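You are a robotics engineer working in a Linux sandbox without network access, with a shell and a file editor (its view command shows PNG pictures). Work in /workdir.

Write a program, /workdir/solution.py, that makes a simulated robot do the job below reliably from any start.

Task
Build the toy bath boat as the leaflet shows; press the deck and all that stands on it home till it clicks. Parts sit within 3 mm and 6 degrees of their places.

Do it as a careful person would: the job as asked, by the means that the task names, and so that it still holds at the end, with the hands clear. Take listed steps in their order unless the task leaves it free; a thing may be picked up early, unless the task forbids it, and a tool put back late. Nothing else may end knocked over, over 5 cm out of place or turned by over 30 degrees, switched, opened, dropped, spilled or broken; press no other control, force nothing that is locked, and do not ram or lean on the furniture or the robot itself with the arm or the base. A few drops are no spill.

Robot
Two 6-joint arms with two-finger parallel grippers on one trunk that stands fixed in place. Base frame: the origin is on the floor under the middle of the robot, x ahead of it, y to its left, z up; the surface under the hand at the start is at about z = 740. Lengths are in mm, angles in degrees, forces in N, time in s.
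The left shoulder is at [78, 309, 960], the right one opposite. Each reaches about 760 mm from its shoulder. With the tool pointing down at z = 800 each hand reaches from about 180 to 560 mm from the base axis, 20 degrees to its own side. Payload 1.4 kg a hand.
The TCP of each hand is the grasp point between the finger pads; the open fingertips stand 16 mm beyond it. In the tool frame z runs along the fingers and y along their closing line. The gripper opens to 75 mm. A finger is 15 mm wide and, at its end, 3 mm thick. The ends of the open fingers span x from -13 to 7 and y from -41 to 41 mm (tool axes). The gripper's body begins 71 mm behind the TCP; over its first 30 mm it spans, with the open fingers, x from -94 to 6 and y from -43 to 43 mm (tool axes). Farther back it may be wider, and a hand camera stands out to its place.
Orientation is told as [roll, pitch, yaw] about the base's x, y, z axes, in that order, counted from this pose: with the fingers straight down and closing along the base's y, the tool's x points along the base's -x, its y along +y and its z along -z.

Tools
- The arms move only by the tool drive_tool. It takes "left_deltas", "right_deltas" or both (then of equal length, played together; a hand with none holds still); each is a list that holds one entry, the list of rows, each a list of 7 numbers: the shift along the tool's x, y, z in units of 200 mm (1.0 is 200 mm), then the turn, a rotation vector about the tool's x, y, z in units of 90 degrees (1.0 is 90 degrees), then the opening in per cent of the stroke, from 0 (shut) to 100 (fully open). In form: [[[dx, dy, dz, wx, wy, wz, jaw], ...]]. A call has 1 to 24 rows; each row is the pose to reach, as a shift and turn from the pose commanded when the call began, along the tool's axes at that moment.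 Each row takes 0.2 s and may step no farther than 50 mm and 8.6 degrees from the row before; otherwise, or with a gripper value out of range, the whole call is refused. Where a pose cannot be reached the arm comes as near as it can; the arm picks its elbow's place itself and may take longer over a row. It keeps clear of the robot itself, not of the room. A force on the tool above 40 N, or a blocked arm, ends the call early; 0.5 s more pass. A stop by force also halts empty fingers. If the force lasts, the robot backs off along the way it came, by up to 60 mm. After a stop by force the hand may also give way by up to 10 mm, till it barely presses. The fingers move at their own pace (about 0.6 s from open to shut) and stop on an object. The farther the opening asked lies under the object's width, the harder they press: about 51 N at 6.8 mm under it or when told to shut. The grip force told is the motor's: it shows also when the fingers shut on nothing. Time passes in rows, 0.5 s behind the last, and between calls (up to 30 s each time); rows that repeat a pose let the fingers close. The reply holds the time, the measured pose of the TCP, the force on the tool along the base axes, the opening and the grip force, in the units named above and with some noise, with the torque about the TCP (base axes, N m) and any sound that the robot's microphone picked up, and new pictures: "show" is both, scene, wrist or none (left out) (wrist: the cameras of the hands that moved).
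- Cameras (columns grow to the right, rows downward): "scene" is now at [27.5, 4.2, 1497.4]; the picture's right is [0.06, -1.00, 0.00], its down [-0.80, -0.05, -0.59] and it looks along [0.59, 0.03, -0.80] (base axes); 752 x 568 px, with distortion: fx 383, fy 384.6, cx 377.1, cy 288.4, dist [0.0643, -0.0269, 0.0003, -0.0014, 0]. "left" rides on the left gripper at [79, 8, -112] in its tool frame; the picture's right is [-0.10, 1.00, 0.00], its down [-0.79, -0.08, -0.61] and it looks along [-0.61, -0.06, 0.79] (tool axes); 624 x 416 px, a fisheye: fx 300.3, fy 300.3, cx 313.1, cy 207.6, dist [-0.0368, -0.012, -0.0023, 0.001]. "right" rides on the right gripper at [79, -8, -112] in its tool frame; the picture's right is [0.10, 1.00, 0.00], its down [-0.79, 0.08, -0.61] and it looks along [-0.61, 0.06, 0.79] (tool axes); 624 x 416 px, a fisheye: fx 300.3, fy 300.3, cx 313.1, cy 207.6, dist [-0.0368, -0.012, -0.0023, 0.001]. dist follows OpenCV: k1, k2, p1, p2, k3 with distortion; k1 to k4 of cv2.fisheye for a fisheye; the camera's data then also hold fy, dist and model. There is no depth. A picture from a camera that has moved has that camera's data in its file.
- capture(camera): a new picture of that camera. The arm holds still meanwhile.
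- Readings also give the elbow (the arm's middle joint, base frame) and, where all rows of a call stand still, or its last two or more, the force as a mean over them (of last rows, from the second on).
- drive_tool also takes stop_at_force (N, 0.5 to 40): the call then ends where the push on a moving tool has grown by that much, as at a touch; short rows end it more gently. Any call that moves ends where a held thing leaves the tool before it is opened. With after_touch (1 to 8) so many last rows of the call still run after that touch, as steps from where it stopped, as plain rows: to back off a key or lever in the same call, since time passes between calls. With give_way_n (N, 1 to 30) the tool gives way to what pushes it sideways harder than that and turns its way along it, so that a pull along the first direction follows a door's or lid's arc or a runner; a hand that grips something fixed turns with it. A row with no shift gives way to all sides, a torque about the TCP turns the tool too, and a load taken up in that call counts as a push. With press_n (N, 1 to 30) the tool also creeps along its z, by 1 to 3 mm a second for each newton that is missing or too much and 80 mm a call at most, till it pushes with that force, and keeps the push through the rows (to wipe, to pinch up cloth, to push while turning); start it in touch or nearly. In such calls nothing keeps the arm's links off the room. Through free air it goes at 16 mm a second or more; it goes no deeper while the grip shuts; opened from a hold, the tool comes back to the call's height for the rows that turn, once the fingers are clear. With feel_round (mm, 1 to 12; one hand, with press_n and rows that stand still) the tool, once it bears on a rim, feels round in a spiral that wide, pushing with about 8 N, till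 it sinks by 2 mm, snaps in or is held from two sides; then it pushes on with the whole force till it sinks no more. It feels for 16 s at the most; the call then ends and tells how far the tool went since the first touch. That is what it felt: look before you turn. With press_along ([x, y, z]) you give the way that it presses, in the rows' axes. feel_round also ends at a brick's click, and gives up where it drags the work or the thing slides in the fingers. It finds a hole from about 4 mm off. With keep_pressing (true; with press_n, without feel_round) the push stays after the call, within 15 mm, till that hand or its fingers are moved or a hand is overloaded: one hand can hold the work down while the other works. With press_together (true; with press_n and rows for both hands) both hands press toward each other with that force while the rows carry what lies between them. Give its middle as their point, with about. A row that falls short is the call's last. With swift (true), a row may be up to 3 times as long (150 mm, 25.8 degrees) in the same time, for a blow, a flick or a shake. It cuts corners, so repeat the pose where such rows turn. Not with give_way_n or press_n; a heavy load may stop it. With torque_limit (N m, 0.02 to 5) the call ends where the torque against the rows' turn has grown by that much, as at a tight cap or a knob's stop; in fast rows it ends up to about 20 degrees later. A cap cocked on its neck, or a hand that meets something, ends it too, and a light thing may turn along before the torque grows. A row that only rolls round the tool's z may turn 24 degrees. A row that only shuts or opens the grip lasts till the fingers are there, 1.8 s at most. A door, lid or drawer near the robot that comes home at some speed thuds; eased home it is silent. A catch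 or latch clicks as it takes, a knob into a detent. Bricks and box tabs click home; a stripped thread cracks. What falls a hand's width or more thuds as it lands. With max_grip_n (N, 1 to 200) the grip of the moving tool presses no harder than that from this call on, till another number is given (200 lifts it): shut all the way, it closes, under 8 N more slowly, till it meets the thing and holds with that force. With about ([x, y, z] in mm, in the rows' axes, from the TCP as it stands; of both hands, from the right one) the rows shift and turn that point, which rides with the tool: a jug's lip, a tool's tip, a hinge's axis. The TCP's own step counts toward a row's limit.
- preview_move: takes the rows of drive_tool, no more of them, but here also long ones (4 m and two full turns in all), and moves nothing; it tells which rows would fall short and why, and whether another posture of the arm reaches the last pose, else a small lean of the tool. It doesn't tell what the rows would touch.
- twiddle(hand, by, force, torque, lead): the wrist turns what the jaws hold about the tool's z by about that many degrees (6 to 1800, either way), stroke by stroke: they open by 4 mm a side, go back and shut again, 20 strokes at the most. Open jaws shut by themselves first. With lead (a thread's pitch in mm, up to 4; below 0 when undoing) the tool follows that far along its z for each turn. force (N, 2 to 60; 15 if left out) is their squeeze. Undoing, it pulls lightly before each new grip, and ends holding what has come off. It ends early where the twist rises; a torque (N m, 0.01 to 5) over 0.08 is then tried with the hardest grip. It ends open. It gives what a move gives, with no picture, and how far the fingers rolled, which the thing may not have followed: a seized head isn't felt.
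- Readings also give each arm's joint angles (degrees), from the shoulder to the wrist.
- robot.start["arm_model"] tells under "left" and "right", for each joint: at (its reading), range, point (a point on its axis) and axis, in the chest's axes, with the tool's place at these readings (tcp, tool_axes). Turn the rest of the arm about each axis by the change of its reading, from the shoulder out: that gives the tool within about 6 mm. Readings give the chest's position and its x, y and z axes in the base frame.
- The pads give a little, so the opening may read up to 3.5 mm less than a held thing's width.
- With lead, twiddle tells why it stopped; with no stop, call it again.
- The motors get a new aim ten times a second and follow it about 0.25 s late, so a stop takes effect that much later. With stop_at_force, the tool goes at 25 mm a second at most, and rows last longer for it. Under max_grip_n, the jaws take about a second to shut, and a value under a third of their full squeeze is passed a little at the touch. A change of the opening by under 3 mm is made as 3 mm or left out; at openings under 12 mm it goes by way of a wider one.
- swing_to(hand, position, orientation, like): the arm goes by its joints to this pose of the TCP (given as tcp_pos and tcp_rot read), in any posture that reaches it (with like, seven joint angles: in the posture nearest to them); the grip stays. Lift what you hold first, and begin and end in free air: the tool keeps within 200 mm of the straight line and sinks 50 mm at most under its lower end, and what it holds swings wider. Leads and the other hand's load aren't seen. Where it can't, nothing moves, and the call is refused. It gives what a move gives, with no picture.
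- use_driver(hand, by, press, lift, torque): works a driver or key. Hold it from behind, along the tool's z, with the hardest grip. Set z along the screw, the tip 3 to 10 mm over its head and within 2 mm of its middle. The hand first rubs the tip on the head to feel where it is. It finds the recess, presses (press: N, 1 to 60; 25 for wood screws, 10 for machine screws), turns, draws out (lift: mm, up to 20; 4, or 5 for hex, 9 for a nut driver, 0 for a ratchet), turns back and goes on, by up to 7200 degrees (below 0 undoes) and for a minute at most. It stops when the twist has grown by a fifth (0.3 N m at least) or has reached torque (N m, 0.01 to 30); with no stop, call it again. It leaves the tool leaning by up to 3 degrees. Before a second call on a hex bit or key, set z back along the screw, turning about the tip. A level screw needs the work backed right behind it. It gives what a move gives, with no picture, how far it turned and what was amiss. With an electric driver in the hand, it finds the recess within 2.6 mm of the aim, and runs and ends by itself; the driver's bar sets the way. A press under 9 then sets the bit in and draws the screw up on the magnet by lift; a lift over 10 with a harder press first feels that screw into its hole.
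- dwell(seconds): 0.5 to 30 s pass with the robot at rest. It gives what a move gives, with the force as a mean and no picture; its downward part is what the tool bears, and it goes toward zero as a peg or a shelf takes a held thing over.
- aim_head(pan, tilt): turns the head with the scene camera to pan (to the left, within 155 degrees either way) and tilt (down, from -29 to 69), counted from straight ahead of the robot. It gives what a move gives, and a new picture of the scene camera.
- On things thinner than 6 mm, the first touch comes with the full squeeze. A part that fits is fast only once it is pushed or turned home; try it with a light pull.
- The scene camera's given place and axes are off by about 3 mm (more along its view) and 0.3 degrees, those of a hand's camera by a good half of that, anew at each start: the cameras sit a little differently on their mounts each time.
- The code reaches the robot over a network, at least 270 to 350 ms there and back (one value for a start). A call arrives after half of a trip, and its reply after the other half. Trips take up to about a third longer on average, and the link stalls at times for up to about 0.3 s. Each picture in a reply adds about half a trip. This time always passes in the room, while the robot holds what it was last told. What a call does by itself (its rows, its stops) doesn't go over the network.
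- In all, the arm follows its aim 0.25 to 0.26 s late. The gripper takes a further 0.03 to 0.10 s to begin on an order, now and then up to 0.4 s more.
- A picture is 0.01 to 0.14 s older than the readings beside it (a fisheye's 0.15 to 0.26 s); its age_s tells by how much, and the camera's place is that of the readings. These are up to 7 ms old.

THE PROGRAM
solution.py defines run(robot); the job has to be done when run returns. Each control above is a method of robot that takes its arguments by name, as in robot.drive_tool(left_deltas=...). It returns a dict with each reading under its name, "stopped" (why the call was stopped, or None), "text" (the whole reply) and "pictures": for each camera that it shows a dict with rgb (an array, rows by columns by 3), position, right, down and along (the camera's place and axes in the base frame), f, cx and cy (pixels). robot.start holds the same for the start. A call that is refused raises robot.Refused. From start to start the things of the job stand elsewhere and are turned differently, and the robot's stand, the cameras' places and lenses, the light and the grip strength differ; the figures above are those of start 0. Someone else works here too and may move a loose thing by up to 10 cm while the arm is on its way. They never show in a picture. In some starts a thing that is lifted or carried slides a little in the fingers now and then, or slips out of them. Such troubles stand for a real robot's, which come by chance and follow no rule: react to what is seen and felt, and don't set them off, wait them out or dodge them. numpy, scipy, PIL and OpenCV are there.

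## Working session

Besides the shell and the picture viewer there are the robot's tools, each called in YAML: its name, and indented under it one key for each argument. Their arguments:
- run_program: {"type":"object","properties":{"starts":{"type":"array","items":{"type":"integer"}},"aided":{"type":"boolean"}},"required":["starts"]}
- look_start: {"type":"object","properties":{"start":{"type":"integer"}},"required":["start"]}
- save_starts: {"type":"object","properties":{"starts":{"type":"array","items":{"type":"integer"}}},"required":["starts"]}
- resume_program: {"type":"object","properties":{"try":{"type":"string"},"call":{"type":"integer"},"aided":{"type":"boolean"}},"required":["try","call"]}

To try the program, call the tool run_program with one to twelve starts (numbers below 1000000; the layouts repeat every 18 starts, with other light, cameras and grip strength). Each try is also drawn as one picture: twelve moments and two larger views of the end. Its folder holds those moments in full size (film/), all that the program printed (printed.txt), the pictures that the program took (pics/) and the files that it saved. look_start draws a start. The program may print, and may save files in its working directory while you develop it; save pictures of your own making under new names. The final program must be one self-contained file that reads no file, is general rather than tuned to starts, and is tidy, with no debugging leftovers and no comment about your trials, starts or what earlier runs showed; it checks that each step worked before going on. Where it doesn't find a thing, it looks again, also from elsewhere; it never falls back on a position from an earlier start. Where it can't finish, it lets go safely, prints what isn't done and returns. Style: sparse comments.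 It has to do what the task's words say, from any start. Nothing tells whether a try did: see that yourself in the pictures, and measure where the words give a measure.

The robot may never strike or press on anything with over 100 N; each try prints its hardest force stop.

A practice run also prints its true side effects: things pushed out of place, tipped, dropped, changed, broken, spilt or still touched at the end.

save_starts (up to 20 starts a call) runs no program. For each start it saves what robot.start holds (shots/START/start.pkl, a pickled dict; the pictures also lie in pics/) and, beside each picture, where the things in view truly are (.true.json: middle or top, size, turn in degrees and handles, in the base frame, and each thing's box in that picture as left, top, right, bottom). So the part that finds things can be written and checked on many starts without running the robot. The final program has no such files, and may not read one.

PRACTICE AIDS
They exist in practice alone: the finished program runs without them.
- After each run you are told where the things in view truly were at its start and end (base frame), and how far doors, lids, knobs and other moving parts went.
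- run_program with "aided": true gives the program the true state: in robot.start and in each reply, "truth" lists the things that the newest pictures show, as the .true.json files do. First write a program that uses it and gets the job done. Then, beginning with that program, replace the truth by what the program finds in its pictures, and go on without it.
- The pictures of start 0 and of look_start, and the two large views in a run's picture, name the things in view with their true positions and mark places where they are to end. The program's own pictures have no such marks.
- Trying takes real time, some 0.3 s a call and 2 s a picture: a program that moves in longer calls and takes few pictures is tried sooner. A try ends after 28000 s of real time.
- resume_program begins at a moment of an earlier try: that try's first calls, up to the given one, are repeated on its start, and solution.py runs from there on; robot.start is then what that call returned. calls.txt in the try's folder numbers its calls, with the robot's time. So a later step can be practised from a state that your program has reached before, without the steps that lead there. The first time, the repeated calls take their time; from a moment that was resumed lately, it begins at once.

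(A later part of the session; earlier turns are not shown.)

```bash
cd /workdir; cat src/i_scout.py src/j_job.py
```

```text
# ---------------------------------------------------------------- keeping track of the parts

SEARCH_ORDER = ("hull", "deck", "board", "mast", "cabin", "axle", "wheelhouse", "roof", "stack", "ring", "pennant", "beacon", "bollard", "ballast")
SWEEP = [(x, y, TABLE) for x, ys in ((620, (420, 140, -140, -420)), (370, (-520, -260, 0, 260, 520))) for y in ys]


class Scout:
    def __init__(self, rig, planner):
        self.rig, self.planner, self.mirages = rig, planner, []

    def finder(self, view, part):
        solids = [(apply(inv(part.T) @ other.T, points), paint) for other in self.rig.carried(part) for points, paint in other.shape.solids]
        return Finder(view, self.rig.known, part.kind, Shape(solids) if len(solids) > len(part.shape.solids) else part.shape)

    def sightings(self, finder, part, pixel):
        """The poses that a part may have near a pixel; the mast stands on its board until it is first taken."""
        board, pegged = self.rig.board, part.kind == "mast" and part.origin is None
        found = finder.identify(pixel, part.ways) if pixel is not None and (part.fallen or not pegged) else []
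        if part.kind == "mast" and (part.fallen or pegged) and board.state != "lost":
            found += [finder.on_peg(board.T @ pose(peg)) for peg in MAST_PEGS]
        return found

    def gather(self, view):
        """Looks in a picture for the parts that are lost."""
        rig = self.rig
        for part in sorted((part for part in rig.parts if part.state == "lost"), key=lambda part: SEARCH_ORDER.index(part.kind)):
            finder = self.finder(view, part)
            sightings = [finder.decide(self.sightings(finder, part, seed)) for seed in finder.seeds() or [None]]

            def merit(sighting):
                return sighting.score / 2 ** sum(kind == part.kind and np.linalg.norm(sighting.T[:3, 3] - p) < 30 for kind, p in self.mirages)

            best = max((sighting for sighting in sightings if sighting.score and merit(sighting) > FOUND), key=merit, default=None)
            if best:
                part.lay(best.T, 8, 6)
                rig.match(view, [part])

    def overview(self):
        """With the arms aside, checks from above that the parts are where they are thought to be, and looks for those that aren't."""
        rig = self.rig
        for arm in rig.arms:
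            rig.park(arm)
        view, loose = rig.view(), [part for part in rig.known if part.state == "loose"]
        x, P = rig.belief.x.copy(), rig.belief.P.copy()
        for part in loose:
            part.frame.loosen(on_table(1.5, 2))
        rig.match(view)
        rig.belief.x, rig.belief.P = x, P
        for part in loose:
            if rig.belied(part, 0.2 if part.kind in ("ballast", "mast") else 0.4):
                part.state = "lost"
        for part in loose:
            if part.kind == "mast" and rig.board.state == "lost" and part.T[2, 3] > TABLE + 5:
                part.state = "lost"
        self.gather(view)

    def find(self, kind):
        """The loose parts of a kind; where the head sees none, the hands' cameras search the table."""
        rig = self.rig
        self.overview()
        for spot in SWEEP * 2 + [None]:
            parts = [part for part in rig.known if part.kind == kind and part.state == "loose"]
            if parts:
                return parts
            for arm, T in itertools.islice(self.planner.lookouts(np.array(spot), 110), 1) if spot else ():
                arm.jaw = OPEN
                rig.travel(arm, T)
                self.gather(rig.look(arm))
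            if spot == SWEEP[-1]:
                self.mirages.clear()
                for part in rig.parts:
                    part.fallen |= part.state == "lost"
        raise Setback(f"no {kind} is in sight")

    def review(self, view, part):
        """Finds a part afresh in a close picture, near where it is thought to be."""
        before, middle = part.T, part.middle
        part.state = "lost"
        finder = self.finder(view, part)
        part.state = "loose"
        guesses = [before, pose(middle, rot("z", 180)) @ pose(-middle) @ before]
        return finder.decide([finder.refine(guess, 10) for guess in guesses] + self.sightings(finder, part, view.project(middle)), before)

    def inspect(self, part):
        """Makes sure from close by where a part is and which way round."""
        rig = self.rig
        for arm, T in itertools.islice(self.planner.lookouts(part.middle, part.shape.radius, rig.carried(part) + [rig.board]), 2):
            arm.jaw = OPEN
            rig.travel(arm, T)
            part.state = "lost"
            view = rig.look(arm)
            score, seen = self.review(view, part)
            if score > FOUND:
                if apart(part.kind, seen, part.T) < 4 and np.linalg.norm(apply(seen, part.shape.middle) - part.middle) < 6:
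                    part.frame.loosen(on_table(1.5, 2))
                else:
                    part.lay(seen, 8, 6)
                return rig.match(view, [part])
        self.mirages.append((part.kind, part.T[:3, 3]))
        part.state = "lost"
        raise Setback(f"the {part.kind} is not where it seemed")

    def misses(self, part):
        """Whether the boat is seen without a part that was fitted on it, in the last picture and from two other sides."""
        rig = self.rig
        lookouts = itertools.islice(self.planner.lookouts(part.middle, part.shape.radius, rig.carried(rig.hull)), 2)
        while rig.belied(part) and not rig.belied(rig.hull):
            arm, T = next(lookouts, (None, None))
            if not arm:
                return True
            rig.travel(arm, T)
            rig.look(arm)
        return False

    def check_window(self, view, part):
        """A standing wheelhouse shows which way it faces only to a hand that is about to take it by its sides."""
        score, seen = self.review(view, part)
        if score > FOUND and apart(part.kind, seen, part.T) > 90:
            part.lay(seen, 3, 3)
            raise Setback(f"the {part.kind} faces the other way")


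# ---------------------------------------------------------------- the job

SITES = [(334, y) for y in (0, 50, -50, 100, -100, 150, -150, 200, -200)]
BERTH = np.array([(x, y) for x in range(-115, 116, 10) for y in range(-45, 46, 15)], float)
# How freely a fitted part lies in its place.
PLAY = collections.defaultdict(lambda: spread(0.25, 0.25, 0.3, 0.3, 0.3, 0.5), {
    "ballast": spread(0.7, 0.7, 0.3, 0.3, 0.3, 2), "axle": spread(0.8, 1.5, 0.3, 0.3, 8, 1.5), "ring": spread(0.6, 0.6, 0.3, 0.5, 0.5, 1),
    "mast": spread(0.25, 0.25, 0.3, 0.5, 0.5, 0.5), "pennant": spread(0.25, 0.25, 0.3, 0.5, 0.5, 4)})
# Tries at fitting a part: how far off its place it is set, and the hardest press.
TRIES = ((0, 0, 35), (0, 0, 35), (0, 1.2, 39), (0, -1.2, 39), (1.2, 0, 39), (-1.2, 0, 39))
# The heights over their places at which the paddle wheels pass the hull's rim, and the deck passes between them.
NARROWS = {"axle": 38.0, "deck": 16.0}
# By how many mm the arm seems lower than it is for each newton that it presses with.
GIVE = 0.15


class Job:
    def __init__(self, robot):
        self.rig = Rig(robot)
        self.planner = Planner(self.rig)
        self.scout = Scout(self.rig, self.planner)
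        self.fitted, self.site, self.shaken = {}, None, False

    def seat(self, name):
        return self.fitted[STEPS[name].on].T @ pose(STEPS[name].place)

    def berth(self):
        """The strip of table that the boat and the fingers beside it need."""
        return apply(self.rig.hull.T if self.fitted else self.site, np.c_[BERTH, np.zeros(len(BERTH))])[:, :2]

    def prepare(self):
        """Finds the parts and, from how each hand's camera sees them, the errors of the arms."""
        rig = self.rig
        for arm in rig.arms:
            rig.calibrate_mount(arm)
        rig.note(rig.robot.aim_head(pan=0, tilt=56))
        self.scout.overview()
        for arm in rig.arms:
            rig.look(arm)
            rig.travel(arm, pose((330, 250 * arm.side, 930), TOOL_DOWN))
            rig.look(arm)

    def sight(self, arm, part):
        """Checks that a part is where expected; each alarm about it lowers what it takes to believe so."""
        view = self.rig.look(arm)
        if self.rig.belied(part, SEEN / (1 + part.alarms / 3)):
            part.alarms += 1
            if part.state == "loose":
                part.frame.loosen(on_table(8, 4))
            raise Setback(f"the {part.kind} is not where it was")
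        return view

    def approach(self, arm, T, tolerance, **how):
        if self.rig.settle(arm, T, tolerance, **how) > 9 or self.rig.leaning:
            raise Setback(f"something is in the {arm.name} hand's way")

    def pick(self, part, move):
        rig, arm, g = self.rig, move.arm, move.grasp
        grazing = g.pad in CORNERS

        def tool(height):
            return shifted(part.T @ g.T, UP * height)

        arm.jaw = max(move.opening, 50)
        rig.travel(arm, tool(HOVER))
        part.frame.loosen(on_table(1.0, 1.5))
        self.sight(arm, part)
        arm.jaw = move.opening
        rig.glide(arm, tool(18))
        self.approach(arm, tool(18), 1.5, tries=2)
        part.frame.loosen(on_table(0.7, 1.0))
        view = self.sight(arm, part)
        if part.kind == "wheelhouse" and part.upright:
            self.scout.check_window(view, part)
        part.fumbled.append(tool(0))
        rig.glide(arm, tool(4 if grazing else 1.5), 6)
        self.approach(arm, tool(3 if grazing else 0), 0.8, height=0.8)
        if grazing:
            rig.lower(arm, tool(-1.5))
        before = part.T
        rig.set_jaws(arm, 0.0, GENTLE if grazing else FIRM)
        if not -5 < arm.width - g.hold.width < 2:
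            rig.set_jaws(arm, move.opening)
            raise Setback(f"the jaws missed the {part.kind}")
        part.fumbled.clear()
        inside, round_hold = inv(g.T), g.hold.axis is None
        A, play = lever(inside[:3, 3] - g.pad), spread(2, 0.3, 2, 0.7, 2.5, 0.7)
        play[3:, 3:] += np.outer(inside[:3, 2], inside[:3, 2]) * np.radians(8 * round_hold) ** 2
        part.frame.reset(inside, A @ play @ A.T, arm.hand)
        part.state, part.grasp, part.origin, arm.load = "held", g, apply(before, part.shape.middle), part
        rig.belief.tie(part.frame, before, spread(2.5, 2.5, 0.3, 0.6, 0.6, 3 if round_hold else 6))
        rig.match(rig.view(arm))
        rig.lift(arm)

    def put(self, part, move, wary=True):
        rig, arm = self.rig, move.arm

        def tool(height):
            return shifted(move.goal, UP * height) @ inv(part.frame.T)

        rig.travel(arm, tool(25))
        rig.look(arm)
        rig.glide(arm, tool(4), 6)
        rig.settle(arm, tool(2.5), 1.5, part.shape.radius, tries=4)
        rig.lower(arm, tool(-2))
        if wary and (arm.hand.T - tool(0))[2, 3] > 5:
            raise Setback(f"something is in the way under the {part.kind}")
        rig.set_jaws(arm, move.release)
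        arm.load = None
        part.lay(resting(part.shape, part.shape.toppled(part.T[:3, :3]), part.middle), 1.5, 3)
        rig.lift(arm)
        rig.look(arm)

    def carry(self, part, move):
        self.pick(part, move)
        self.put(part, move)

    def drag(self, part, arm, T, stroke):
        rig, touch = self.rig, inv(part.T) @ T
        arm.jaw = OPEN
        rig.travel(arm, shifted(T, UP * HOVER))
        self.sight(arm, part)
        rig.glide(arm, shifted(part.T @ touch, UP * 8), 6)
        rig.settle(arm, shifted(part.T @ touch, UP * 5), 1.5, 60, tries=4)
        rig.lower(arm, shifted(part.T @ touch, -UP * 3))
        start, lead = arm.hand.T, np.r_[0, 0, arm.aim[2, 3] - arm.reading[2, 3] - 3]
        rig.drive(arm, [shifted(arm.as_read(step), lead) for step in [start] + between(start, shifted(start, stroke), 3, 5)])
        rig.lift(arm)
        part.state = "lost"
        self.scout.overview()
        if part.state == "lost":
            raise Setback(f"the {part.kind} is out of sight")

    def stage(self, part, seat):
        """Brings a part a step nearer to standing upright within easy reach."""
        planner, berth = self.planner, self.berth()
        part.tried.append(part.T)
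        move = planner.staging(part, seat, berth)
        if move:
            return self.carry(part, move)
        inward = min(((arm.foot - part.middle)[:2] for arm in self.rig.arms), key=np.linalg.norm)
        pull = np.linalg.norm(inward) > 480 and planner.pull(part)
        if pull:
            return self.drag(part, *pull)
        lane = part.middle[:2] + np.linspace((0, 0), unit(inward) * max(0, np.linalg.norm(inward) - 480), 20)
        gaps = {other: distance_from(lane, other) - part.shape.radius for other in planner.others(part)
                if other.state == "loose" and other not in (self.rig.board, *self.fitted.values())}
        for other in sorted((other for other in gaps if gaps[other] < 100), key=gaps.get)[:3]:
            self.scout.inspect(other)
            move = planner.staging(other, seat, np.r_[berth, part.middle[:2] + BERTH, lane])
            if move:
                return self.carry(other, move)
        raise Setback(f"there is no way to take the {part.kind}")

    def moor(self):
        """Sets the hull down where both arms can work on it, bow toward the robot."""
        rig = self.rig
        self.scout.inspect(self.scout.find("ballast")[0])
        hull = self.scout.find("hull")[0]
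        for site in SITES:
            self.site = pose((*site, TABLE), rot("z", 180))
            if rig.board.state == "lost" or distance_from(self.berth(), rig.board) > 45:
                break
        for part in self.planner.others(hull):
            for _ in range(3):
                if part is not rig.board and part.state == "loose" and distance_from(self.berth(), part) < 20:
                    self.scout.inspect(part)
                    self.stage(part, self.site @ pose((0, 0, 60)))
        for _ in range(8):
            self.scout.inspect(hull)
            if hull.upright and np.linalg.norm(apply(hull.T - self.site, hull.shape.extremes), axis=1).max() < 15:
                self.fitted["hull"] = hull
                return
            move = self.planner.transfer(hull, self.site[None], np.zeros(1))
            if move and hull.origin is None:
                move = cheaper(move, self.planner.staging(hull, self.site, self.berth()[:0]))
            if move:
                self.carry(hull, move)
            else:
                self.stage(hull, self.site)
        raise Setback("the hull does not get to its place")

    def push_home(self, arm, step, height, hardest):
        """Presses harder and harder; tells whether the part went home."""
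        rig, snaps, pops = self.rig, self.rig.snaps, self.rig.pops
        with contextlib.suppress(Setback):
            rig.lower(arm, shifted(arm.hand.T, -UP * (height() + 1.5)))
            for force in (6, 12, 18, 24, 30, hardest) if step.clicks else (4, 8):
                above = height() + GIVE * abs(arm.force[2])
                if rig.snaps > snaps or above > (step.entry + 4 if force <= 12 else max(4.0, step.entry - 2.5)):
                    break
                rig.press(arm, force)
        down = height() + GIVE * abs(arm.force[2]) < 2.5
        with contextlib.suppress(Setback):
            rig.press(arm, 1.0)
        return rig.snaps - snaps > rig.pops - pops if step.clicks else down

    def fit(self, name, part, move):
        rig, arm, step = self.rig, move.arm, STEPS[name]
        alike = inv(self.seat(name)) @ move.goal

        def tool(height, x=0.0, y=0.0):
            return self.seat(name) @ pose((x, y, height)) @ alike @ inv(part.frame.T)

        def height():
            return (inv(self.seat(name)) @ part.T)[2, 3]

        # The deck hides the hull from the hand that carries it, except from the side.
        asides, top = (55, -55) if name == "deck" else (0,), NARROWS.get(name, step.entry)
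        rig.travel(arm, tool(top + 24, 0, asides[0]))
        for x, y, hardest in TRIES:
            rig.hull.frame.loosen(on_table(1.0, 0.7))
            for aside in asides:
                rig.glide(arm, tool(top + 24, 0, aside))
                self.sight(arm, rig.hull)
            rig.glide(arm, tool(top + 20))
            rig.glide(arm, tool(top + 5), 6)
            rig.settle(arm, tool(top + 4), 1.0, tries=3)
            self.sight(arm, part)
            if name in NARROWS:
                wheels = self.fitted["axle"].frame.T[1, 3] if name == "deck" else 0.0
                rig.settle(arm, tool(top + 2.5, 0, wheels + y), 0.7, 45)
                rig.lower(arm, tool(step.entry + 3.5, 0, wheels / 2 + y))
                self.sight(arm, part)
            if height() < step.entry + 6 or name not in NARROWS:
                rig.settle(arm, tool(step.entry + 2.5, x, y), 0.5, max(25, part.shape.radius / 2), 1.0, 10)
                if self.push_home(arm, step, height, hardest):
                    break
            rig.lift(arm, top + 24 - height())
        else:
            raise Setback(f"the {name} does not go home")
        rig.set_jaws(arm, move.release)
        arm.load = None
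        part.frame.reset(pose(step.place), PLAY[part.kind], self.fitted[step.on].frame)
        part.state, self.fitted[name] = "fitted", part
        rig.hull.frame.loosen(on_table(1.5, 1.0))
        rig.lift(arm)
        rig.look(arm)
        if self.scout.misses(part):
            self.fitted.pop(name).lose()
            raise Setback(f"the {name} has not stayed in its place")

    def add(self, name):
        """Takes a step of the leaflet."""
        if name in self.fitted:
            return
        parts = self.scout.find(STEPS[name].kind)
        if self.rig.hull.state == "lost":
            self.scout.find("hull")
        part = min(parts, key=lambda part: np.linalg.norm(part.middle - self.rig.hull.middle))
        for _ in range(8):
            self.scout.inspect(part)
            move = part.upright and self.planner.fitting(part, self.seat(name))
            if move:
                self.pick(part, move)
                return self.fit(name, part, move)
            self.stage(part, self.seat(name))
        raise Setback(f"the {name} does not come to stand within reach")

    def free_hands(self):
        """Sets down what a hand still holds and takes both hands off the work."""
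        rig = self.rig
        for arm in rig.arms:
            part = arm.load
            if part and arm.width < part.grasp.hold.width - 4.5:
                part.lose()
                arm.load = None
            if not arm.parked:
                rig.lift(arm, 25)
            if arm.load:
                R = part.shape.toppled(part.T[:3, :3])
                _, release, goal = self.planner.put_down(arm, part, part.grasp, *self.planner.places(part, R, self.berth()))
                if not release:
                    release, goal = part.grasp.hold.width + 7, resting(part.shape, R, part.origin)
                self.put(part, Move(arm, part.grasp, release, release, goal), wary=False)
            rig.park(arm)

    def attempt(self, action, *arguments):
        """Tries a few times; after any trouble the hands are freed first."""
        for _ in range(6):
            try:
                if self.shaken:
                    self.free_hands()
                self.shaken = False
                action(*arguments)
                return True
            except Exception as trouble:
                print(f"{type(trouble).__name__}: {trouble}")
                self.shaken = True
        return False


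def run(robot):
    job = Job(robot)
    if job.attempt(job.prepare) and job.attempt(job.moor):
        for name in STEPS:
            if not job.attempt(job.add, name):
                break
    job.attempt(job.free_hands)
    missing = [name for name in STEPS if name not in job.fitted]
    print("Not fitted: " + ", ".join(missing) if missing else "The boat is built.")
```

```bash
cd /workdir; cat src/f_find.py; sed -n 1,140p src/c_vision.py
```

```text
# ---------------------------------------------------------------- finding parts

Sighting = collections.namedtuple("Sighting", "score T")
FOUND = 0.3
OPPONENTS = np.array([[1, -1, 0] / np.sqrt(2), [1, 1, -2] / np.sqrt(6)], np.float32).T


def hue_and_saturation(rgb):
    c = rgb @ OPPONENTS
    return np.degrees(np.arctan2(c[..., 1], c[..., 0])), np.linalg.norm(c, axis=-1) / (rgb.mean(-1) + 0.1)


def likeness(relative):
    """For each paint, on faces that look up and on those that don't, how much each pixel is like it, from -1 to 1."""
    hue, saturation = hue_and_saturation(relative)
    light, grey = relative.mean(-1), ramp(saturation, 0.3, 0.16)
    bright, dark = grey * ramp(light, 1.03, 1.2), ramp(light, 0.8, 0.52)
    maps = {}
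    for paint, colour in COLOURS.items():
        own_hue, own_saturation = hue_and_saturation(np.array(colour))
        maps[paint] = [ramp(saturation / (own_saturation + 1e-6), 0.15, 0.6) * ramp(np.abs(wrap(hue - own_hue)), 24, 12)] * 2
    maps["table"] = [grey * ramp(light, 0.4, 0.55) * ramp(light, 1.3, 1.15)] * 2
    maps["white"] = [bright, (bright + grey * ramp(light, 0.5, 0.7)) / 2]
    maps["steel"] = [0.65 * grey * ramp(light, 0.75, 0.95), grey * ramp(light, 0.95, 0.75) * ramp(light, 0.3, 0.45)]
    maps["black"], maps["glass"] = [grey * dark] * 2, [0.5 + dark / 2] * 2
    return [(2 * m - 1).astype(np.float32) for paint in PAINTS for m in maps[paint]]


def grid(centre, stride, half):
    steps = np.arange(-half, half + 1) * stride
    return (np.stack(np.meshgrid(steps, steps), -1) + centre).astype(np.float32)


def sample(image, uv):
    return cv2.remap(image.astype(np.float32), uv, None, cv2.INTER_LINEAR)


def beside(template, stride):
    """How many pixels each cell of a template lies outside its shape."""
    return cv2.distanceTransform((template < 0).astype(np.uint8), cv2.DIST_L2, 3) * stride


class Finder:
    """Finds a part in what the known ones leave unexplained of a picture: first by its colours, then by its edges."""

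    def __init__(self, view, known, kind, shape):
        self.view, self.known, self.kind, self.shape = copy.copy(view), known, kind, shape
        self.view.frame = Frame(view.frame.world())
        uv = np.stack(np.meshgrid(np.arange(0, view.size[0], 2), np.arange(0, view.size[1], 2)), -1).reshape(-1, 2) + 0.5
        X = view.on_level(uv, TABLE)
        depth, paint, _ = view.cast(known, uv)
        self.table = self._mask((X[:, 0] > 205) & (np.hypot(X[:, 0] - 60, np.abs(X[:, 1]) - 300) < 830) & (np.abs(X[:, 1]) < 760), 0)
        self.free = ~self._mask(np.isfinite(view.cast(view.blockers, uv)[0]) | ~view.shows(uv), 4)
        self.relative = view.image / self._bare_table(self.free & self.table & ~self._mask(np.isfinite(depth), 2))
        maps = likeness(self.relative)
        for k in np.unique(paint[np.isfinite(depth)]):
            explained = (np.maximum(maps[2 * k], maps[2 * k + 1]) > -0.7) | (self.relative.mean(-1) < 0.3)
            self.free &= ~(self._mask(paint == k, 2 if view.lens.fisheye else 1) & explained)
        self.maps = [m * self.free for m in maps]

    def _mask(self, cells, grow):
        mask = cv2.resize(cells.reshape(self.view.size[1] // 2, -1).astype(np.uint8), tuple(self.view.size), interpolation=cv2.INTER_NEAREST)
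        return cv2.dilate(mask, np.ones((2 * grow + 1,) * 2, np.uint8)) > 0

    def _bare_table(self, clear):
        """The picture as it would be with nothing on the table: its light, shade and tint."""
        image, clear = self.view.image[::4, ::4], clear[::4, ::4]
        bare = np.ones_like(image)
        for blur, tolerance in ((25, 0.45), (14, 0.25), (8, 0.14)):
            relative = image / bare
            weight = (clear & (np.abs(relative.mean(-1) - 1) < tolerance) & (hue_and_saturation(relative)[1] < 0.13)).astype(np.float32)
            total = cv2.GaussianBlur(image * weight[..., None], (0, 0), blur) + 0.02 * bare
            bare = total / (cv2.GaussianBlur(weight, (0, 0), blur)[..., None] + 0.02)
        return cv2.resize(bare, tuple(self.view.size))

    def _scale(self, X):
        return self.view.lens.f[0] / np.linalg.norm(X - self.view.frame.base[:3, 3]) * (1 if self.view.lens.fisheye else 1.1)

    def _render(self, T, rays):
        """Which of the maps each ray should agree with (-1 beside the shape), and the surface's normal."""
        eye = inv(T) @ self.view.frame.base
        depth, paint, normal = self.shape.cast(eye[:3, 3], rays.reshape(-1, 3) @ eye[:3, :3].T)
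        normal = normal @ T[:3, :3].T
        return np.where(np.isfinite(depth), 2 * paint + (normal[:, 2] < 0.6), -1).reshape(rays.shape[:2]), normal.reshape(rays.shape)

    def _patch(self, T, cells):
        """A grid of pixels round the shape, and its step."""
        middle = apply(T, self.shape.middle)
        radius = self.shape.radius * self._scale(middle)
        stride = max(radius / cells, 0.6)
        return grid(self.view.project(middle), stride, int((1.3 * radius + 6) / stride)), stride

    def _sharp_spots(self):
        """Where the bare table is broken by edges too sharp for shadows."""
        light = cv2.GaussianBlur(self.relative.mean(-1), (0, 0), 0.8)
        slope = np.hypot(cv2.Sobel(light, -1, 1, 0), cv2.Sobel(light, -1, 0, 1)) / 8 / cv2.GaussianBlur(light, (0, 0), 6)
        marks = (slope > 0.04) & (cv2.erode(self.free.astype(np.uint8), np.ones((7, 7), np.uint8)) > 0)
        marks = cv2.morphologyEx(marks.astype(np.uint8), cv2.MORPH_CLOSE, np.ones((9, 9) if self.view.lens.fisheye else (3, 3), np.uint8))
        return cv2.morphologyEx(marks, cv2.MORPH_OPEN, np.ones((3, 3), np.uint8)) > 0

    def seeds(self):
        """The middles of the patches that have the part's main colour and about its size."""
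        paint = self.shape.paints[np.argmax(self.shape.balls[:, 3] * (self.shape.paints != STEEL))]
        marks = (self._sharp_spots() if paint == STEEL else self.maps[2 * paint] > 0.1) & self.table
        _, _, stats, centres = cv2.connectedComponentsWithStats(marks.astype(np.uint8))
        seeds = []
        for (_, _, width, height, area), centre in zip(stats[1:], centres[1:]):
            scale = self._scale(self.view.on_level(centre, TABLE + 10))
            share, span = area / scale ** 2 / self.shape.area, np.hypot(width, height) / scale / (2.4 * self.shape.radius)
            if 0.07 < share < 3.5 and area > 5:
                seeds.append((abs(np.log(share / (1.1 if paint == STEEL else 0.7))) + 1.5 * max(0.0, np.log(span)), centre))
        return [centre for _, centre in sorted(seeds, key=lambda seed: seed[0])[:16]]

    def slide(self, turns, centre, cells, play):
        """For each way of lying, the place near a pixel where the shape covers most of its colours; the best first."""
        shape, view = self.shape, self.view
        radius = shape.radius * self._scale(view.on_level(centre, TABLE + 10))
        stride = max(radius / cells, 0.8)
        half, play = int(1.3 * radius / stride) + 1, int(play * radius / stride) + 2
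        rays, window = view.lens.rays(grid(centre, stride, half)), grid(centre, stride, half + play)
        maps = functools.lru_cache(None)(lambda k: sample(cv2.blur(self.maps[k], (int(stride) // 2 * 2 + 1,) * 2), window))
        results = []
        for R in turns:
            level = apply(resting(shape, R, np.zeros(2)), shape.middle)[2]
            template = self._render(resting(shape, R, view.on_level(centre, level)), rays)[0]
            total = sum(cv2.matchTemplate(maps(k), (template == k).astype(np.float32), cv2.TM_CCORR) for k in np.unique(template) if k >= 0)
            if np.ndim(total):
                v, u = np.unravel_index(total.argmax(), total.shape)
                results.append(Sighting(total.max(), resting(shape, R, view.on_level(centre + (np.array([u, v]) - play) * stride, level))))
        return sorted(results, key=lambda sighting: -sighting.score)

    def refine(self, T, reach=0):
        """Fits the edges from a rough pose, and rates the result by them, by its colours and by the bare table round it."""
        probe = Part(self.kind, Belief())
        probe.shape, belief = self.shape, probe.frame.belief
        probe.lay(T, 4 + reach / 2, 8)
        outline, prior = Outline(self.view, probe, self.known), belief.x.copy()
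        if reach and len(outline.points) >= 4:
            belief.slide([(outline, outline.search(reach, 1.0)[0])], prior)
        outline = belief.fit([(self.view, probe)], self.known, (4, 2.5, 2) if self.view.lens.fisheye else (2, 1.5), prior)[0][0]
        uv, stride = self._patch(probe.T, 35)
        template, free = self._render(probe.T, self.view.lens.rays(uv))[0], sample(self.free, uv) > 0.9
        inside, distance = (template >= 0) & free, beside(template, stride)
        rim = (distance > 1.5) & (distance < 3.5 + stride + self._scale(probe.middle)) & free
        shadow = self.kind == "ballast" and any(clearance(self.shape, probe.T, other.shape, other.T, 0) < -2 for other in self.known)
        if inside.sum() <= 0.3 * (template >= 0).sum() or shadow:
            return Sighting(0.0, probe.T)
        fill = sum(sample(self.maps[k], uv)[inside & (template == k)].sum() for k in np.unique(template[inside])) / inside.sum()
        bare = sample(self.maps[0], uv)[rim].sum() / (rim.sum() + 1e-6)
        return Sighting(outline.support(0.7) * ramp(fill, -0.5, 0.5) * (0.25 + 0.75 * ramp(bare, -0.4, 0.8)), probe.T)

    def on_peg(self, T):
        """Rates a mast on a peg of the board; where its thin shaft hardly shows, its pale foot on the wood does."""
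        foot = self.view.project(apply(T, [[(0, 0, z) for z in range(4, 14, 3)]])).astype(np.float32)
        colour = sample(self.relative, foot).mean((0, 1))
        before_wood = (self.view.cast(self.view.blockers + self.known, foot[0])[1] == WOOD).all()
        pale = before_wood * ramp(hue_and_saturation(colour)[1], 0.32, 0.18) * ramp(colour.mean(), 0.5, 0.65)
        return max(self.refine(T, 6), Sighting(1.2 * FOUND * pale, T), key=lambda sighting: sighting.score)

    def identify(self, centre, ways):
        """The poses that the part may have near a pixel."""
        symmetry, turns = KINDS[self.kind].symmetry, []
        for R in ways:
            period = 360 if abs(R[2, 2]) < 0.99 else 360 // symmetry if symmetry else 1
            turns += [rot("z", a) @ R for a in range(0, period, 10)]
        rough, chosen = self.slide(turns, centre, 13, 0.9), []
        for score, T in rough:
            if len(chosen) < 5 and score > 0.75 * rough[0].score and all(apart(self.kind, T, other) > 25 for other in chosen):
                chosen.append(T)
        for spins in ((-8, -4, 0, 4, 8), (-2, -1, 0, 1, 2)):
            closer = [self.slide([rot("z", a) @ T[:3, :3] for a in spins], self.view.project(apply(T, self.shape.middle)), 28, 0.2) for T in chosen]
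            chosen = [found[0].T for found in closer if found]
        return [self.refine(T) for T in chosen] + (self.by_edges(centre, turns) if self.kind == "ballast" else [])

    def by_edges(self, centre, turns):
        """Steel has hardly a colour of its own; its edges tell better how it lies."""
        spot = self.view.on_level(centre, TABLE + 10)
        scale, guesses = self._scale(spot), [resting(self.shape, R, spot) for R in turns]
        guesses.sort(key=lambda T: -Outline(self.view, Body(self.shape, Frame(T)), self.known).search(14 * scale, max(1, round(scale)))[1])
        return [self.refine(T, 14 * scale) for T in guesses[:4]]

    def decide(self, sightings, expected=None):
        """The best of rival poses; one that is turned as expected gives way only to a clearly better one."""
        best = max(sightings, key=lambda sighting: sighting.score, default=Sighting(0.0, None))
        rivals = [best] + [s for s in sightings if s.score > 0.7 * best.score and apart(self.kind, s.T, best.T) > 25
                           and np.linalg.norm(apply(s.T - best.T, self.shape.middle)) < self.shape.radius / 2]
        if len(rivals) < 2:
            return best
        favour = [0.7 if expected is not None and apart(self.kind, rival.T, expected) < 25 else 1.0 for rival in rivals]
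        return rivals[np.argmin(self.misfits(rivals) * favour)]

    def misfits(self, rivals):
        """How badly each pose explains the pixels where the poses differ, under the light that suits it best."""
        uv, stride = self._patch(rivals[0].T, 70)
        rays, seen = self.view.lens.rays(uv), sample(self.relative, uv)
        drawn = [self._render(rival.T, rays) for rival in rivals]
        near = (np.min([beside(template, stride) for template, _ in drawn], 0) < 5) & (sample(self.free, uv) > 0.9)
        plain, models = np.dstack([np.ones(near.shape), (uv - uv.mean((0, 1))) / np.ptp(uv[..., 0])]), []
        for template, normal in drawn:
            terms = [(template // 2 == paint)[..., None] * np.dstack([plain, normal, normal[..., 2] ** 2]) for paint in np.unique(self.shape.paints)]
            terms.append((template < 0)[..., None] * np.dstack([plain, np.exp(-beside(template, stride) / 4)]))
            terms = cv2.GaussianBlur(np.dstack(terms).astype(np.float32), (0, 0), 1.1 / stride)[near]
            models.append(terms @ np.linalg.solve(terms.T @ terms + 0.05 * np.eye(terms.shape[1]), terms.T @ seen[near]))
        weight = np.var(models, 0).sum(1)
        return np.array([((model - seen[near]) ** 2).sum(1) @ weight / rival.score for model, rival in zip(models, rivals)])

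# ---------------------------------------------------------------- fitting shapes to pictures

def _contrasts():
    """For each pair of paints, the mix of channels that steps by one between them and minds shading least."""
    colours = np.array(list(COLOURS.values()))
    table = np.zeros((len(colours), len(colours), 3))
    for i, a in enumerate(colours):
        for j, b in enumerate(colours):
            d = a - b if np.abs(a - b).max() > 0.05 else 0.3 * a
            w = np.linalg.solve(0.004 * np.eye(3) + 0.06 * (np.outer(a, a) + np.outer(b, b)), d)
            table[i, j] = w / (w @ d)
    return table


CONTRASTS = _contrasts()
NEUTRAL = np.array([np.ptp(c) < 0.1 for c in COLOURS.values()])
STEEL, WHITE, BLACK, WOOD, FINGER = (PAINTS.index(p) for p in ("steel", "white", "black", "wood", "finger"))
SEEN = 0.33


class Belief:
    """One Gaussian over all that is uncertain: the errors of arms and cameras and the poses of the parts."""

    def __init__(self):
        self.x, self.P = np.zeros(0), np.zeros((0, 0))

    def grow(self, cov):
        n, k = len(self.x), len(cov)
        self.x, self.P = np.pad(self.x, (0, k)), np.pad(self.P, (0, k))
        self.P[n:, n:] = cov
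        return slice(n, n + k)

    def fade(self, slots, keep, cov):
        self.x[slots] *= keep
        self.P[slots] *= keep
        self.P[:, slots] *= keep
        self.P[slots, slots] += cov

    def links(self, frames):
        G = np.zeros((6 * len(frames), len(self.x)))
        for k, frame in enumerate(frames):
            G[6 * k:6 * k + 6, frame.slots] = frame.gain
        return G

    def effect(self, frame, point):
        """How the belief shifts and turns, in the base's axes, a point that rides with a frame."""
        G = np.zeros((6, len(self.x)))
        for link in frame.chain():
            if link.belief:
                R = link.parent.world()[:3, :3] if link.parent else np.eye(3)
                G[:, link.slots] += lever(point - link.world()[:3, 3]) @ np.kron(np.eye(2), R) @ link.gain
        return G

    def tie(self, frame, T, cov):
        """Takes in that a frame lies at T in the base frame, within cov."""
        G = self.effect(frame, T[:3, 3])
        gain = self.P @ G.T @ np.linalg.inv(G @ self.P @ G.T + cov)
        self.x, self.P = self.x + gain @ gap(T, frame.world()), self.P - gain @ G @ self.P

    def doubt(self, view, body):
        """By how many pixels a body may lie off its expected place in a view (one standard deviation)."""
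        middle, eye = apply(body.frame.world(), body.shape.middle), view.frame.world()
        G = view.lens.slope(apply(inv(eye), middle)) @ eye[:3, :3].T @ (self.effect(body.frame, middle) - self.effect(view.frame, middle))[:3]
        return np.sqrt(np.linalg.eigvalsh(G @ self.P @ G.T)[-1])

    def adjust(self, outlines, scale, prior, rounds=2):
        """Moves the mean from the prior one so that the matched edges fit; returns the covariance that goes with it."""
        frames = list({id(f): f for o in outlines for f in o.body.frame.chain() + o.view.frame.chain() if f.belief}.values())
        if not frames:
            return self.P
        G = self.links(frames)
        PG = self.P @ G.T
        for _ in range(rounds):
            H, g = equations(outlines, frames, scale)
            gain = PG @ np.linalg.inv(np.eye(len(g)) + H @ G @ PG)
            self.x = prior + gain @ (H @ G @ (self.x - prior) - g)
        P = self.P - gain @ H @ PG.T
        return (P + P.T) / 2

    def fit(self, pairs, others=(), reaches=(6, 3, 2), prior=None):
        """Fits the edges of (view, body) pairs from coarse to fine."""
        prior = self.x.copy() if prior is None else prior
        bodies = list({id(b): b for b in [body for _, body in pairs] + list(others)}.values())
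        for reach in reaches:
            outlines = [Outline(view, body, bodies) for view, body in pairs]
            for scale in (0.7, 0.4):
                P = self.adjust([outline.match(reach) for outline in outlines], scale * reach, prior)
        return outlines, P

    def slide(self, shifts, prior):
        """Moves the mean so that each (outline, shift) shifts that far in its picture."""
        for outline, shift in shifts:
            outline.found = outline.view.project(outline.place()) + shift
            outline.weight = np.full(len(outline.points), min(3.0, 60.0 / len(outline.points)))
        widest = max(np.linalg.norm(shift) for _, shift in shifts)
        for scale in (2 + widest, 2 + widest / 3, 3):
            self.adjust([outline for outline, _ in shifts], scale, prior)


class Frame:
    """A pose in its parent's axes: a base pose, nudged by its share of the belief."""

    def __init__(self, base, parent=None, belief=None, slots=None):
        self.base, self.parent, self.belief, self.slots, self.gain = base, parent, belief, slots, np.eye(6)
        self._known = None

    @property
    def T(self):
        if not self.belief:
            return self.base
        d = self.gain @ self.belief.x[self.slots]
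        key = d.tobytes() + self.base.tobytes()
        if not self._known or self._known[0] != key:
            self._known = key, nudge(self.base, d)
        return self._known[1]

    def world(self):
        return self.T if self.parent is None else self.parent.world() @ self.T

    def chain(self):
        return [self] + (self.parent.chain() if self.parent else [])

    def reset(self, T, cov, parent=None):
        self.base, self.parent = T, parent
        self.belief.fade(self.slots, 0.0, cov)

    def loosen(self, cov):
        self.belief.fade(self.slots, 1.0, cov)

    def cov(self):
        return self.gain @ self.belief.P[self.slots, self.slots] @ self.gain.T


class Body:
    def __init__(self, shape, frame):
        self.shape, self.frame = shape, frame


class View:
```

```bash
cd /workdir; cat src/g_rig.py; cat dev/fake.py; cat dev/all2.sh; cat dev/mk.sh
```

```text
# ---------------------------------------------------------------- moving and looking

LEAD = np.r_[9.0, 9.0, 12.0, np.radians([1.5, 1.5, 1.5])]
HOVER = 35.0


class Setback(Exception):
    """Something did not go as planned; the job takes stock and tries again."""


class Rig:
    def __init__(self, robot):
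        self.robot, self.belief = robot, Belief()
        self.arms = [Arm(name, self.belief) for name in HANDS]
        self.head = Frame(np.eye(4), Frame(np.eye(4)), self.belief, self.belief.grow(spread(2, 2, 3.5, 0.3, 0.3, 0.3)))
        self.parts = [Part(kind, self.belief) for kind in ["hull"] + [step.kind for step in STEPS.values()] + ["board"]]
        self.hull, self.board = self.parts[0], self.parts[-1]
        self.snaps, self.pops, self.leaning = 0, 0, False
        self.note(robot.start)
        for arm in self.arms:
            arm.aim = arm.reading
            arm.mount.base = inv(arm.aim) @ camera_pose(robot.start["pictures"][arm.name])

    @property
    def known(self):
        return [part for part in self.parts if all(p.state != "lost" for p in self.parts if p.frame in part.frame.chain())]

    def carried(self, part):
        """A part and all that is fitted on it."""
        return [other for other in self.parts if part.frame in other.frame.chain()]

    def belied(self, part, least=SEEN):
        """Whether the last picture should have shown a part, with what is fitted on it, and did not."""
        return sum((other.support - least) * other.edges for other in self.carried(part) if other.support is not None) < 0

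    def note(self, reply):
        for arm in self.arms:
            arm.read(reading_pose(reply, arm.name))
            arm.width, arm.force = reply[arm.name + "_grip_width"], np.array(reply[arm.name + "_ft_force"])
            arm.angles = list(reply[arm.name + "_joint angles"])
        heard = "".join(line for line in reply.get("text", "").splitlines() if line.startswith("heard"))
        self.snaps, self.pops = self.snaps + heard.count("snap") + heard.count("click"), self.pops + heard.count("pop")
        self.leaning = "leant on" in reply.get("text", "")

    def drive(self, arm, aims, mm=40.0, degrees=7.0):
        """Plays commanded poses, in steps of at most that size, and slowly enough for the joints' offsets to keep up."""
        path, offsets = [arm.aim], [arm.offsets(arm.nearest(T)) for T in [arm.aim] + aims]
        for aim, change in zip(aims, np.abs(np.diff(offsets, axis=0)).max(1)):
            path += between(path[-1], aim, mm, degrees, change / 0.65)
        for first in range(1, len(path), 24):
            steps = [inv(arm.aim) @ T for T in path[first:first + 24]]
            rows = [np.r_[T[:3, 3] / 200, np.degrees(rotvec(T[:3, :3])) / 90, arm.jaw / OPEN * 100].tolist() for T in steps]
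            reply = self.robot.drive_tool(**{arm.name + "_deltas": [rows]}, max_grip_n=arm.squeeze, show="none")
            self.note(reply)
            arm.aim, arm.parked = path[first:first + 24][-1], False
            if reply["stopped"] or "out of reach" in reply["text"]:
                arm.aim, arm.adrift = arm.reading, True
                raise Setback(f"the {arm.name} arm stopped: {reply['stopped'] or 'out of reach'}")

    def set_jaws(self, arm, width, squeeze=None):
        arm.jaw, arm.squeeze = min(width, OPEN), squeeze or arm.squeeze
        for _ in range(4):
            before = arm.width
            with contextlib.suppress(Setback):
                self.drive(arm, [arm.aim] * 3)
                if abs(arm.width - before) < 0.4 or abs(arm.width - arm.jaw) < 1.5:
                    break

    def regain(self, arm):
        """After a stop only an absolute move tells again which pose is commanded."""
        if arm.adrift:
            turned = Rotation.from_matrix(arm.aim[:3, :3] @ TOOL_DOWN).as_euler("xyz", degrees=True)
            with contextlib.suppress(self.robot.Refused):
                reply = self.robot.swing_to(hand=arm.name, position=arm.aim[:3, 3].tolist(), orientation=turned.tolist(), like=arm.angles)
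                self.note(reply)
                arm.adrift = bool(reply["stopped"])

    def glide(self, arm, T, mm=15.0):
        """A short straight move to a true pose."""
        self.drive(arm, [arm.as_read(step) for step in between(arm.hand.T, T, mm, 5)], mm + 10)

    def lift(self, arm, height=HOVER):
        self.glide(arm, shifted(arm.hand.T, UP * height), 8)
        self.regain(arm)

    def settle(self, arm, T, tolerance=0.7, span=25.0, height=1.5, tries=8):
        """Corrects for the joints' friction until the tool, and what lies within span of it, is at T."""
        target = arm.as_read(T)
        for k in range(tries + 1):
            error = gap(target, arm.reading)
            miss = max(np.linalg.norm(error[:2]), abs(error[2]) * tolerance / height, np.linalg.norm(error[3:]) * span)
            if miss < tolerance * (1 + 0.08 * k) or k == tries or self.leaning:
                return miss
            lead = gap(arm.aim, target)
            lead = np.clip(lead + 0.6 * error, -LEAD, LEAD) if k or (np.abs(lead) < LEAD).all() else np.zeros(6)
            self.drive(arm, [arm.forward(arm.nearest(nudge(target, lead)))])

    def lower(self, arm, T):
        """Goes straight down toward T until it is there or something holds the tool up."""
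        target, stalls = arm.as_read(T), 0
        for _ in range(30):
            error, height = gap(target, arm.reading), arm.reading[2, 3]
            if -error[2] < 0.3 or height - arm.aim[2, 3] > (9 if stalls >= 2 else 17) or self.leaning:
                return
            step = np.r_[0.5 * error[:2], -min(2.0, 1.2 - error[2]), 0.3 * error[3:]]
            self.drive(arm, [arm.forward(arm.nearest(nudge(arm.aim, step)))])
            stalls = stalls + 1 if height - arm.reading[2, 3] < 0.25 * -step[2] else 0

    def press(self, arm, force):
        self.drive(arm, [arm.pushing(arm.reading, -UP * force)] * 2, 6, 2)

    def room(self, arm, T, limit, width=None, load=None, without=()):
        """The gap, up to the limit, between the arm with its hand at T and its load (shape, pose in the hand) and the parts."""
        movers = [(arm.shape(width), T)] + ([(load[0], T @ load[1])] if load else [])
        limit, forearm = min(limit, platform_gap(T) - 8), arm.forearm(T)
        for part in self.known:
            if part.state != "held" and part not in without:
                there = part.T
                limit = part.shape.distance(apply(inv(there), forearm), limit + LINK_RADIUS) - LINK_RADIUS
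                for shape, place in movers:
                    limit = clearance(shape, place, part.shape, there, limit)
        return limit

    def raised(self, arm, T, height, load):
        points = arm.shape().extremes if load is None else np.r_[arm.shape().extremes, apply(load[1], load[0].extremes)]
        for _ in range(2):
            T = arm.forward(arm.nearest(shifted(T, UP * max(0.0, TABLE + height - apply(T, points)[:, 2].min()))))
        return T

    def travel(self, arm, goal):
        """With the other arm aside, goes up, across by the joints and down, as low as the parts allow."""
        for other in self.arms:
            if other is not arm:
                self.park(other)
        self._travel(arm, goal)

    def _travel(self, arm, goal):
        load = (arm.load.shape, arm.load.frame.T) if arm.load else None
        routes, blind = [], len(self.known) < len(self.parts)
        for height in (45, 80, 125, 175, 210)[2 * blind:]:
            qa, qb = (arm.nearest(self.raised(arm, T, height, load)) for T in (arm.hand.T, goal))
            n = int(np.ceil(np.abs((qb - qa) * [1.6, 1.4, 1, 1, 1, 1]).max() / 6 + 1e-6))
            over = [self.raised(arm, arm.forward(qa + (qb - qa) * k / n), height, load) for k in range(n + 1)]
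            up, down = between(arm.hand.T, over[0], 25, 5), between(over[-1], goal, 25, 5)
            room = min(min(self.room(arm, T, 18, load=load) for T in over), min(self.room(arm, T, 2, load=load) for T in up + down) + 16)
            routes.append((room, up + over[1:] + down))
            if room >= 17.9:
                break
        self.drive(arm, [arm.as_read(T) for T in max(routes, key=lambda route: route[0])[1]], 48, 7.4)

    def park(self, arm):
        if not arm.parked:
            self._travel(arm, pose((200, 520 * arm.side, 985), rot("z", 58 * arm.side) @ TOOL_DOWN))
            self.regain(arm)
            arm.parked = True

    def view(self, arm=None):
        """A new picture from an arm's camera, or from the head's."""
        camera = arm.name if arm else "scene"
        picture = self.robot.capture(camera=camera)["pictures"][camera]
        if arm:
            arm.read(camera_pose(picture) @ inv(arm.mount.base))
        else:
            self.head.parent.base = camera_pose(picture)
        return View(picture, arm.mount if arm else self.head, [Body(a.shape(camera=a is not arm), a.hand) for a in self.arms])

    def calibrate_mount(self, arm):
        """Finds the camera's place on the hand from the outline of the open fingers."""
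        view = self.view(arm)
        view.blockers = []
        fingers = Body(gripper(round(arm.width, 1), arm.side, body=False, camera=False), arm.hand)
        _, self.belief.P = self.belief.fit([(view, fingers)], reaches=(10, 6, 4, 2, 2))

    def match(self, view, parts=None):
        """Fits parts to a picture; each one's support then tells whether it was where expected (None: not in sight)."""
        belief, bodies, close = self.belief, self.known, view.lens.fisheye
        prior, eye = belief.x.copy(), view.frame.world()[:3, 3]
        for part in parts or bodies:
            part.support = None
        outlines = [Outline(view, part, bodies) for part in parts or bodies if not close or np.linalg.norm(part.middle - eye) < 600]
        outlines = [outline for outline in outlines if outline.trust.sum() >= 5]
        shifts = []
        for outline in outlines:
            reach = min(3 * belief.doubt(view, outline.body) + 3, 70)
            shift, score = outline.search(reach, 2.0 if reach > 12 else 1.0)
            if score > (0.4 if outline.trust.mean() > 0.7 else 0.2):
                shifts.append((outline, shift))
        if shifts:
            belief.slide(shifts, prior)
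        seen = [outline.body for outline in outlines]
        for reaches in ((5, 3) if close else (2.5, 2), (2,)):
            if seen:
                outlines, P = belief.fit([(view, part) for part in seen], bodies, reaches, prior)
                for outline in outlines:
                    outline.body.support, outline.body.edges = outline.support(), outline.trust.sum()
                seen = [part for part in seen if part.support > SEEN]
        if seen:
            belief.P = P
        else:
            belief.x = prior

    def allow_slide(self, view, part):
        """Lets a held part lie elsewhere in the fingers if the picture is then clearly better explained."""
        belief, before, supports = self.belief, part.frame.T, []
        A = lever(before[:3, 3] - part.grasp.pad)
        x, P, slide = belief.x, belief.P, A @ spread(1.5, 0.1, 3, 0.3, 5, 0.3) @ A.T
        for share in (0, 1):
            belief.x, belief.P = x.copy(), P.copy()
            part.frame.loosen(share * slide)
            self.match(view, [part])
            supports.append(part.support or 0.0)
        belief.x, belief.P = x, P
        if supports[1] > supports[0] + 0.12:
            part.frame.loosen(slide)

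    def follow_wheels(self, view, axle):
        """The axle spins freely in its notches; takes the turn of its paddles that suits the picture."""
        def support(T):
            axle.frame.base = T
            return Outline(view, axle, self.known).match(2).support()

        axle.frame.base = max([axle.frame.base @ pose(R=rot("y", a)) for a in range(-20, 25, 5)], key=support)
        axle.frame.loosen(spread(0.1, 0.5, 0, 0, 3, 0))
        self.match(view, [axle])

    def look(self, arm):
        """Takes in a picture of a hand's camera; if nothing in it is where expected, another one, trusting the arm less."""
        for again in (True, False):
            view = self.view(arm)
            if arm.load:
                self.allow_slide(view, arm.load)
            x, P = self.belief.x.copy(), self.belief.P.copy()
            self.match(view)
            supports = [part.support for part in self.known if part.support is not None and part.state != "held"]
            if not again or max(supports, default=1) > 0.5:
                break
            self.belief.x, self.belief.P = x, P
            self.belief.fade(arm.rest, 1.0, spread(5, 5, 5, 1.2, 1.2, 1.2))
        for part in self.known:
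            if part.kind == "axle" and part.state == "fitted" and part.support is not None and part.support < 0.6:
                self.follow_wheels(view, part)
            elif part.state == "loose":
                part.frame.loosen(on_table(0.15, 0.15))
        return view
import sys; sys.path.insert(0,'/workdir'); import pickle,json,time
import solution
from solution import *
solution.LOG=open('/dev/null','w')
class R: pass
def world(s):
    seed,s=divmod(s,1000); job=world0(s); rig=job.rig; rng=np.random.default_rng(seed*1000+s)
    for p in rig.known:
        if seed: p.lay(shifted(p.T,np.array([9.,0,0])),1.5,2)
    for p in rig.known if seed>1 else ():
        if p.kind in('board','mast'): continue
        for _ in range(30):
            T=resting(p.shape,rot('z',rng.uniform(0,360))@p.T[:3,:3],p.middle+np.r_[rng.uniform(-40,8),rng.uniform(-40,40),0])
            far=min(np.linalg.norm((apply(T,p.shape.middle)-a.foot)[:2]) for a in rig.arms)
            if far<740 and apply(T,p.shape.extremes)[:,0].min()>215 and all(clearance(p.shape,T,o.shape,o.T,16)>=16 for o in rig.known if o is not p): p.lay(T,1.5,2); break
    return job
def world0(s):
    r=R(); r.start=pickle.load(open(f'/workdir/shots/{s}/start.pkl','rb')); r.Refused=KeyError
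    job=Job(Spy(r)); T={}
    for c in ('scene','left','right'):
        tr=json.load(open(f'/workdir/shots/{s}/pics/000_{c}.true.json'))['things']
        for t in tr: T[(t['name'],tuple(t['centre']))]=t
    for t in T.values():
        if t['name'] in NAMES: next(p for p in job.rig.parts if p.kind==NAMES[t['name']] and p.state=='lost').lay(truth_pose(t),1.5,2)
        if t['name']=='white mast': M=rot('z',t['yaw']); job.rig.board.lay(pose(np.r_[t['centre'][:2],740]+M@[40.5,0,0],M),1,1)
    return job
if __name__=='__main__':
  for s in map(int,sys.argv[1:]):
    job=world(s); rig=job.rig; out=[]; lost=[p.kind for p in rig.parts if p.state=='lost']
    def pick(part,move):
        T=part.T@move.grasp.T; U=move.goal@move.grasp.T; job._t=f"{part.kind[:4]}:{move.arm.name[0]}{angle(T[:3,2],-UP):.0f}>{angle(U[:3,2],-UP):.0f}"+(f"p{list(PAD_POINTS).index(move.grasp.pad)}" if move.grasp.pad not in (DEEP,SHORT) else '')+(f"h{[h is move.grasp.hold for h in KINDS[part.kind].holds].index(True)}" if move.grasp.hold.cost>1 else '')+f'({move.cost:.1f})'; part.origin=part.middle
    def put(part,move,wary=True): out.append(job._t); part.lay(resting(part.shape,part.shape.toppled(move.goal[:3,:3]),apply(move.goal,part.shape.middle)),1,1)
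    def drag(part,arm,T,stroke): out.append(f'DRAG-{part.kind}:{arm.name[0]}{angle(T[:3,2],-UP):.0f}'); part.lay(shifted(part.T,stroke*.85),1,1)
    def fit(name,part,move): part.frame.reset(inv(job.fitted[STEPS[name].on].T)@move.goal,PLAY[0],job.fitted[STEPS[name].on].frame); part.state='fitted'; job.fitted[name]=part; out.append('+'+move.arm.name[0])
    def inspect(part):
        if not list(itertools.islice(job.planner.lookouts(part.middle,part.shape.radius,[part,rig.board]),1)): out.append('NOLOOK-'+part.kind)
    def find(kind):
        r=[p for p in rig.known if p.kind==kind and p.state=='loose']
        if not r: raise Setback('unknown')
        return r
    job.pick,job.put,job.drag,job.fit,job.scout.inspect,job.scout.find=pick,put,drag,fit,inspect,find
    t=time.time()
    for name in ['hull']+list(STEPS):
        try: job.moor() if name=='hull' else job.add(name)
        except Setback as e:
            out.append(f'SETBACK({name} {e})')
            if name in('hull','deck','cabin','wheelhouse','roof','mast'): break
    solution._print(s,lost,' '.join(out),f'{time.time()-t:.0f}s',flush=True)
A=("$@"); n=${#A[@]}; h=$((n/2))
(OMP_NUM_THREADS=1 python fake.py ${A[@]:0:h} > /tmp/f1 2>&1 &  OMP_NUM_THREADS=1 python fake.py ${A[@]:h} > /tmp/f2 2>&1; wait); cat /tmp/f1 /tmp/f2 | sed 's/ +[lr]//g' > /tmp/f3
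awk '{o=$1; for(i=2;i<=NF;i++) if($i ~ /DRAG|NOLOOK/) o=o" "$i; if(match($0,/SETBACK.*/)) o=o" "substr($0,RSTART,110); print o, NF, $NF}' /tmp/f3
cd /workdir; cat src/[a-z]_*.py > /tmp/dbg/sol.py; printf '\n\n' >> /tmp/dbg/sol.py; cat dev/spy.py >> /tmp/dbg/sol.py
```

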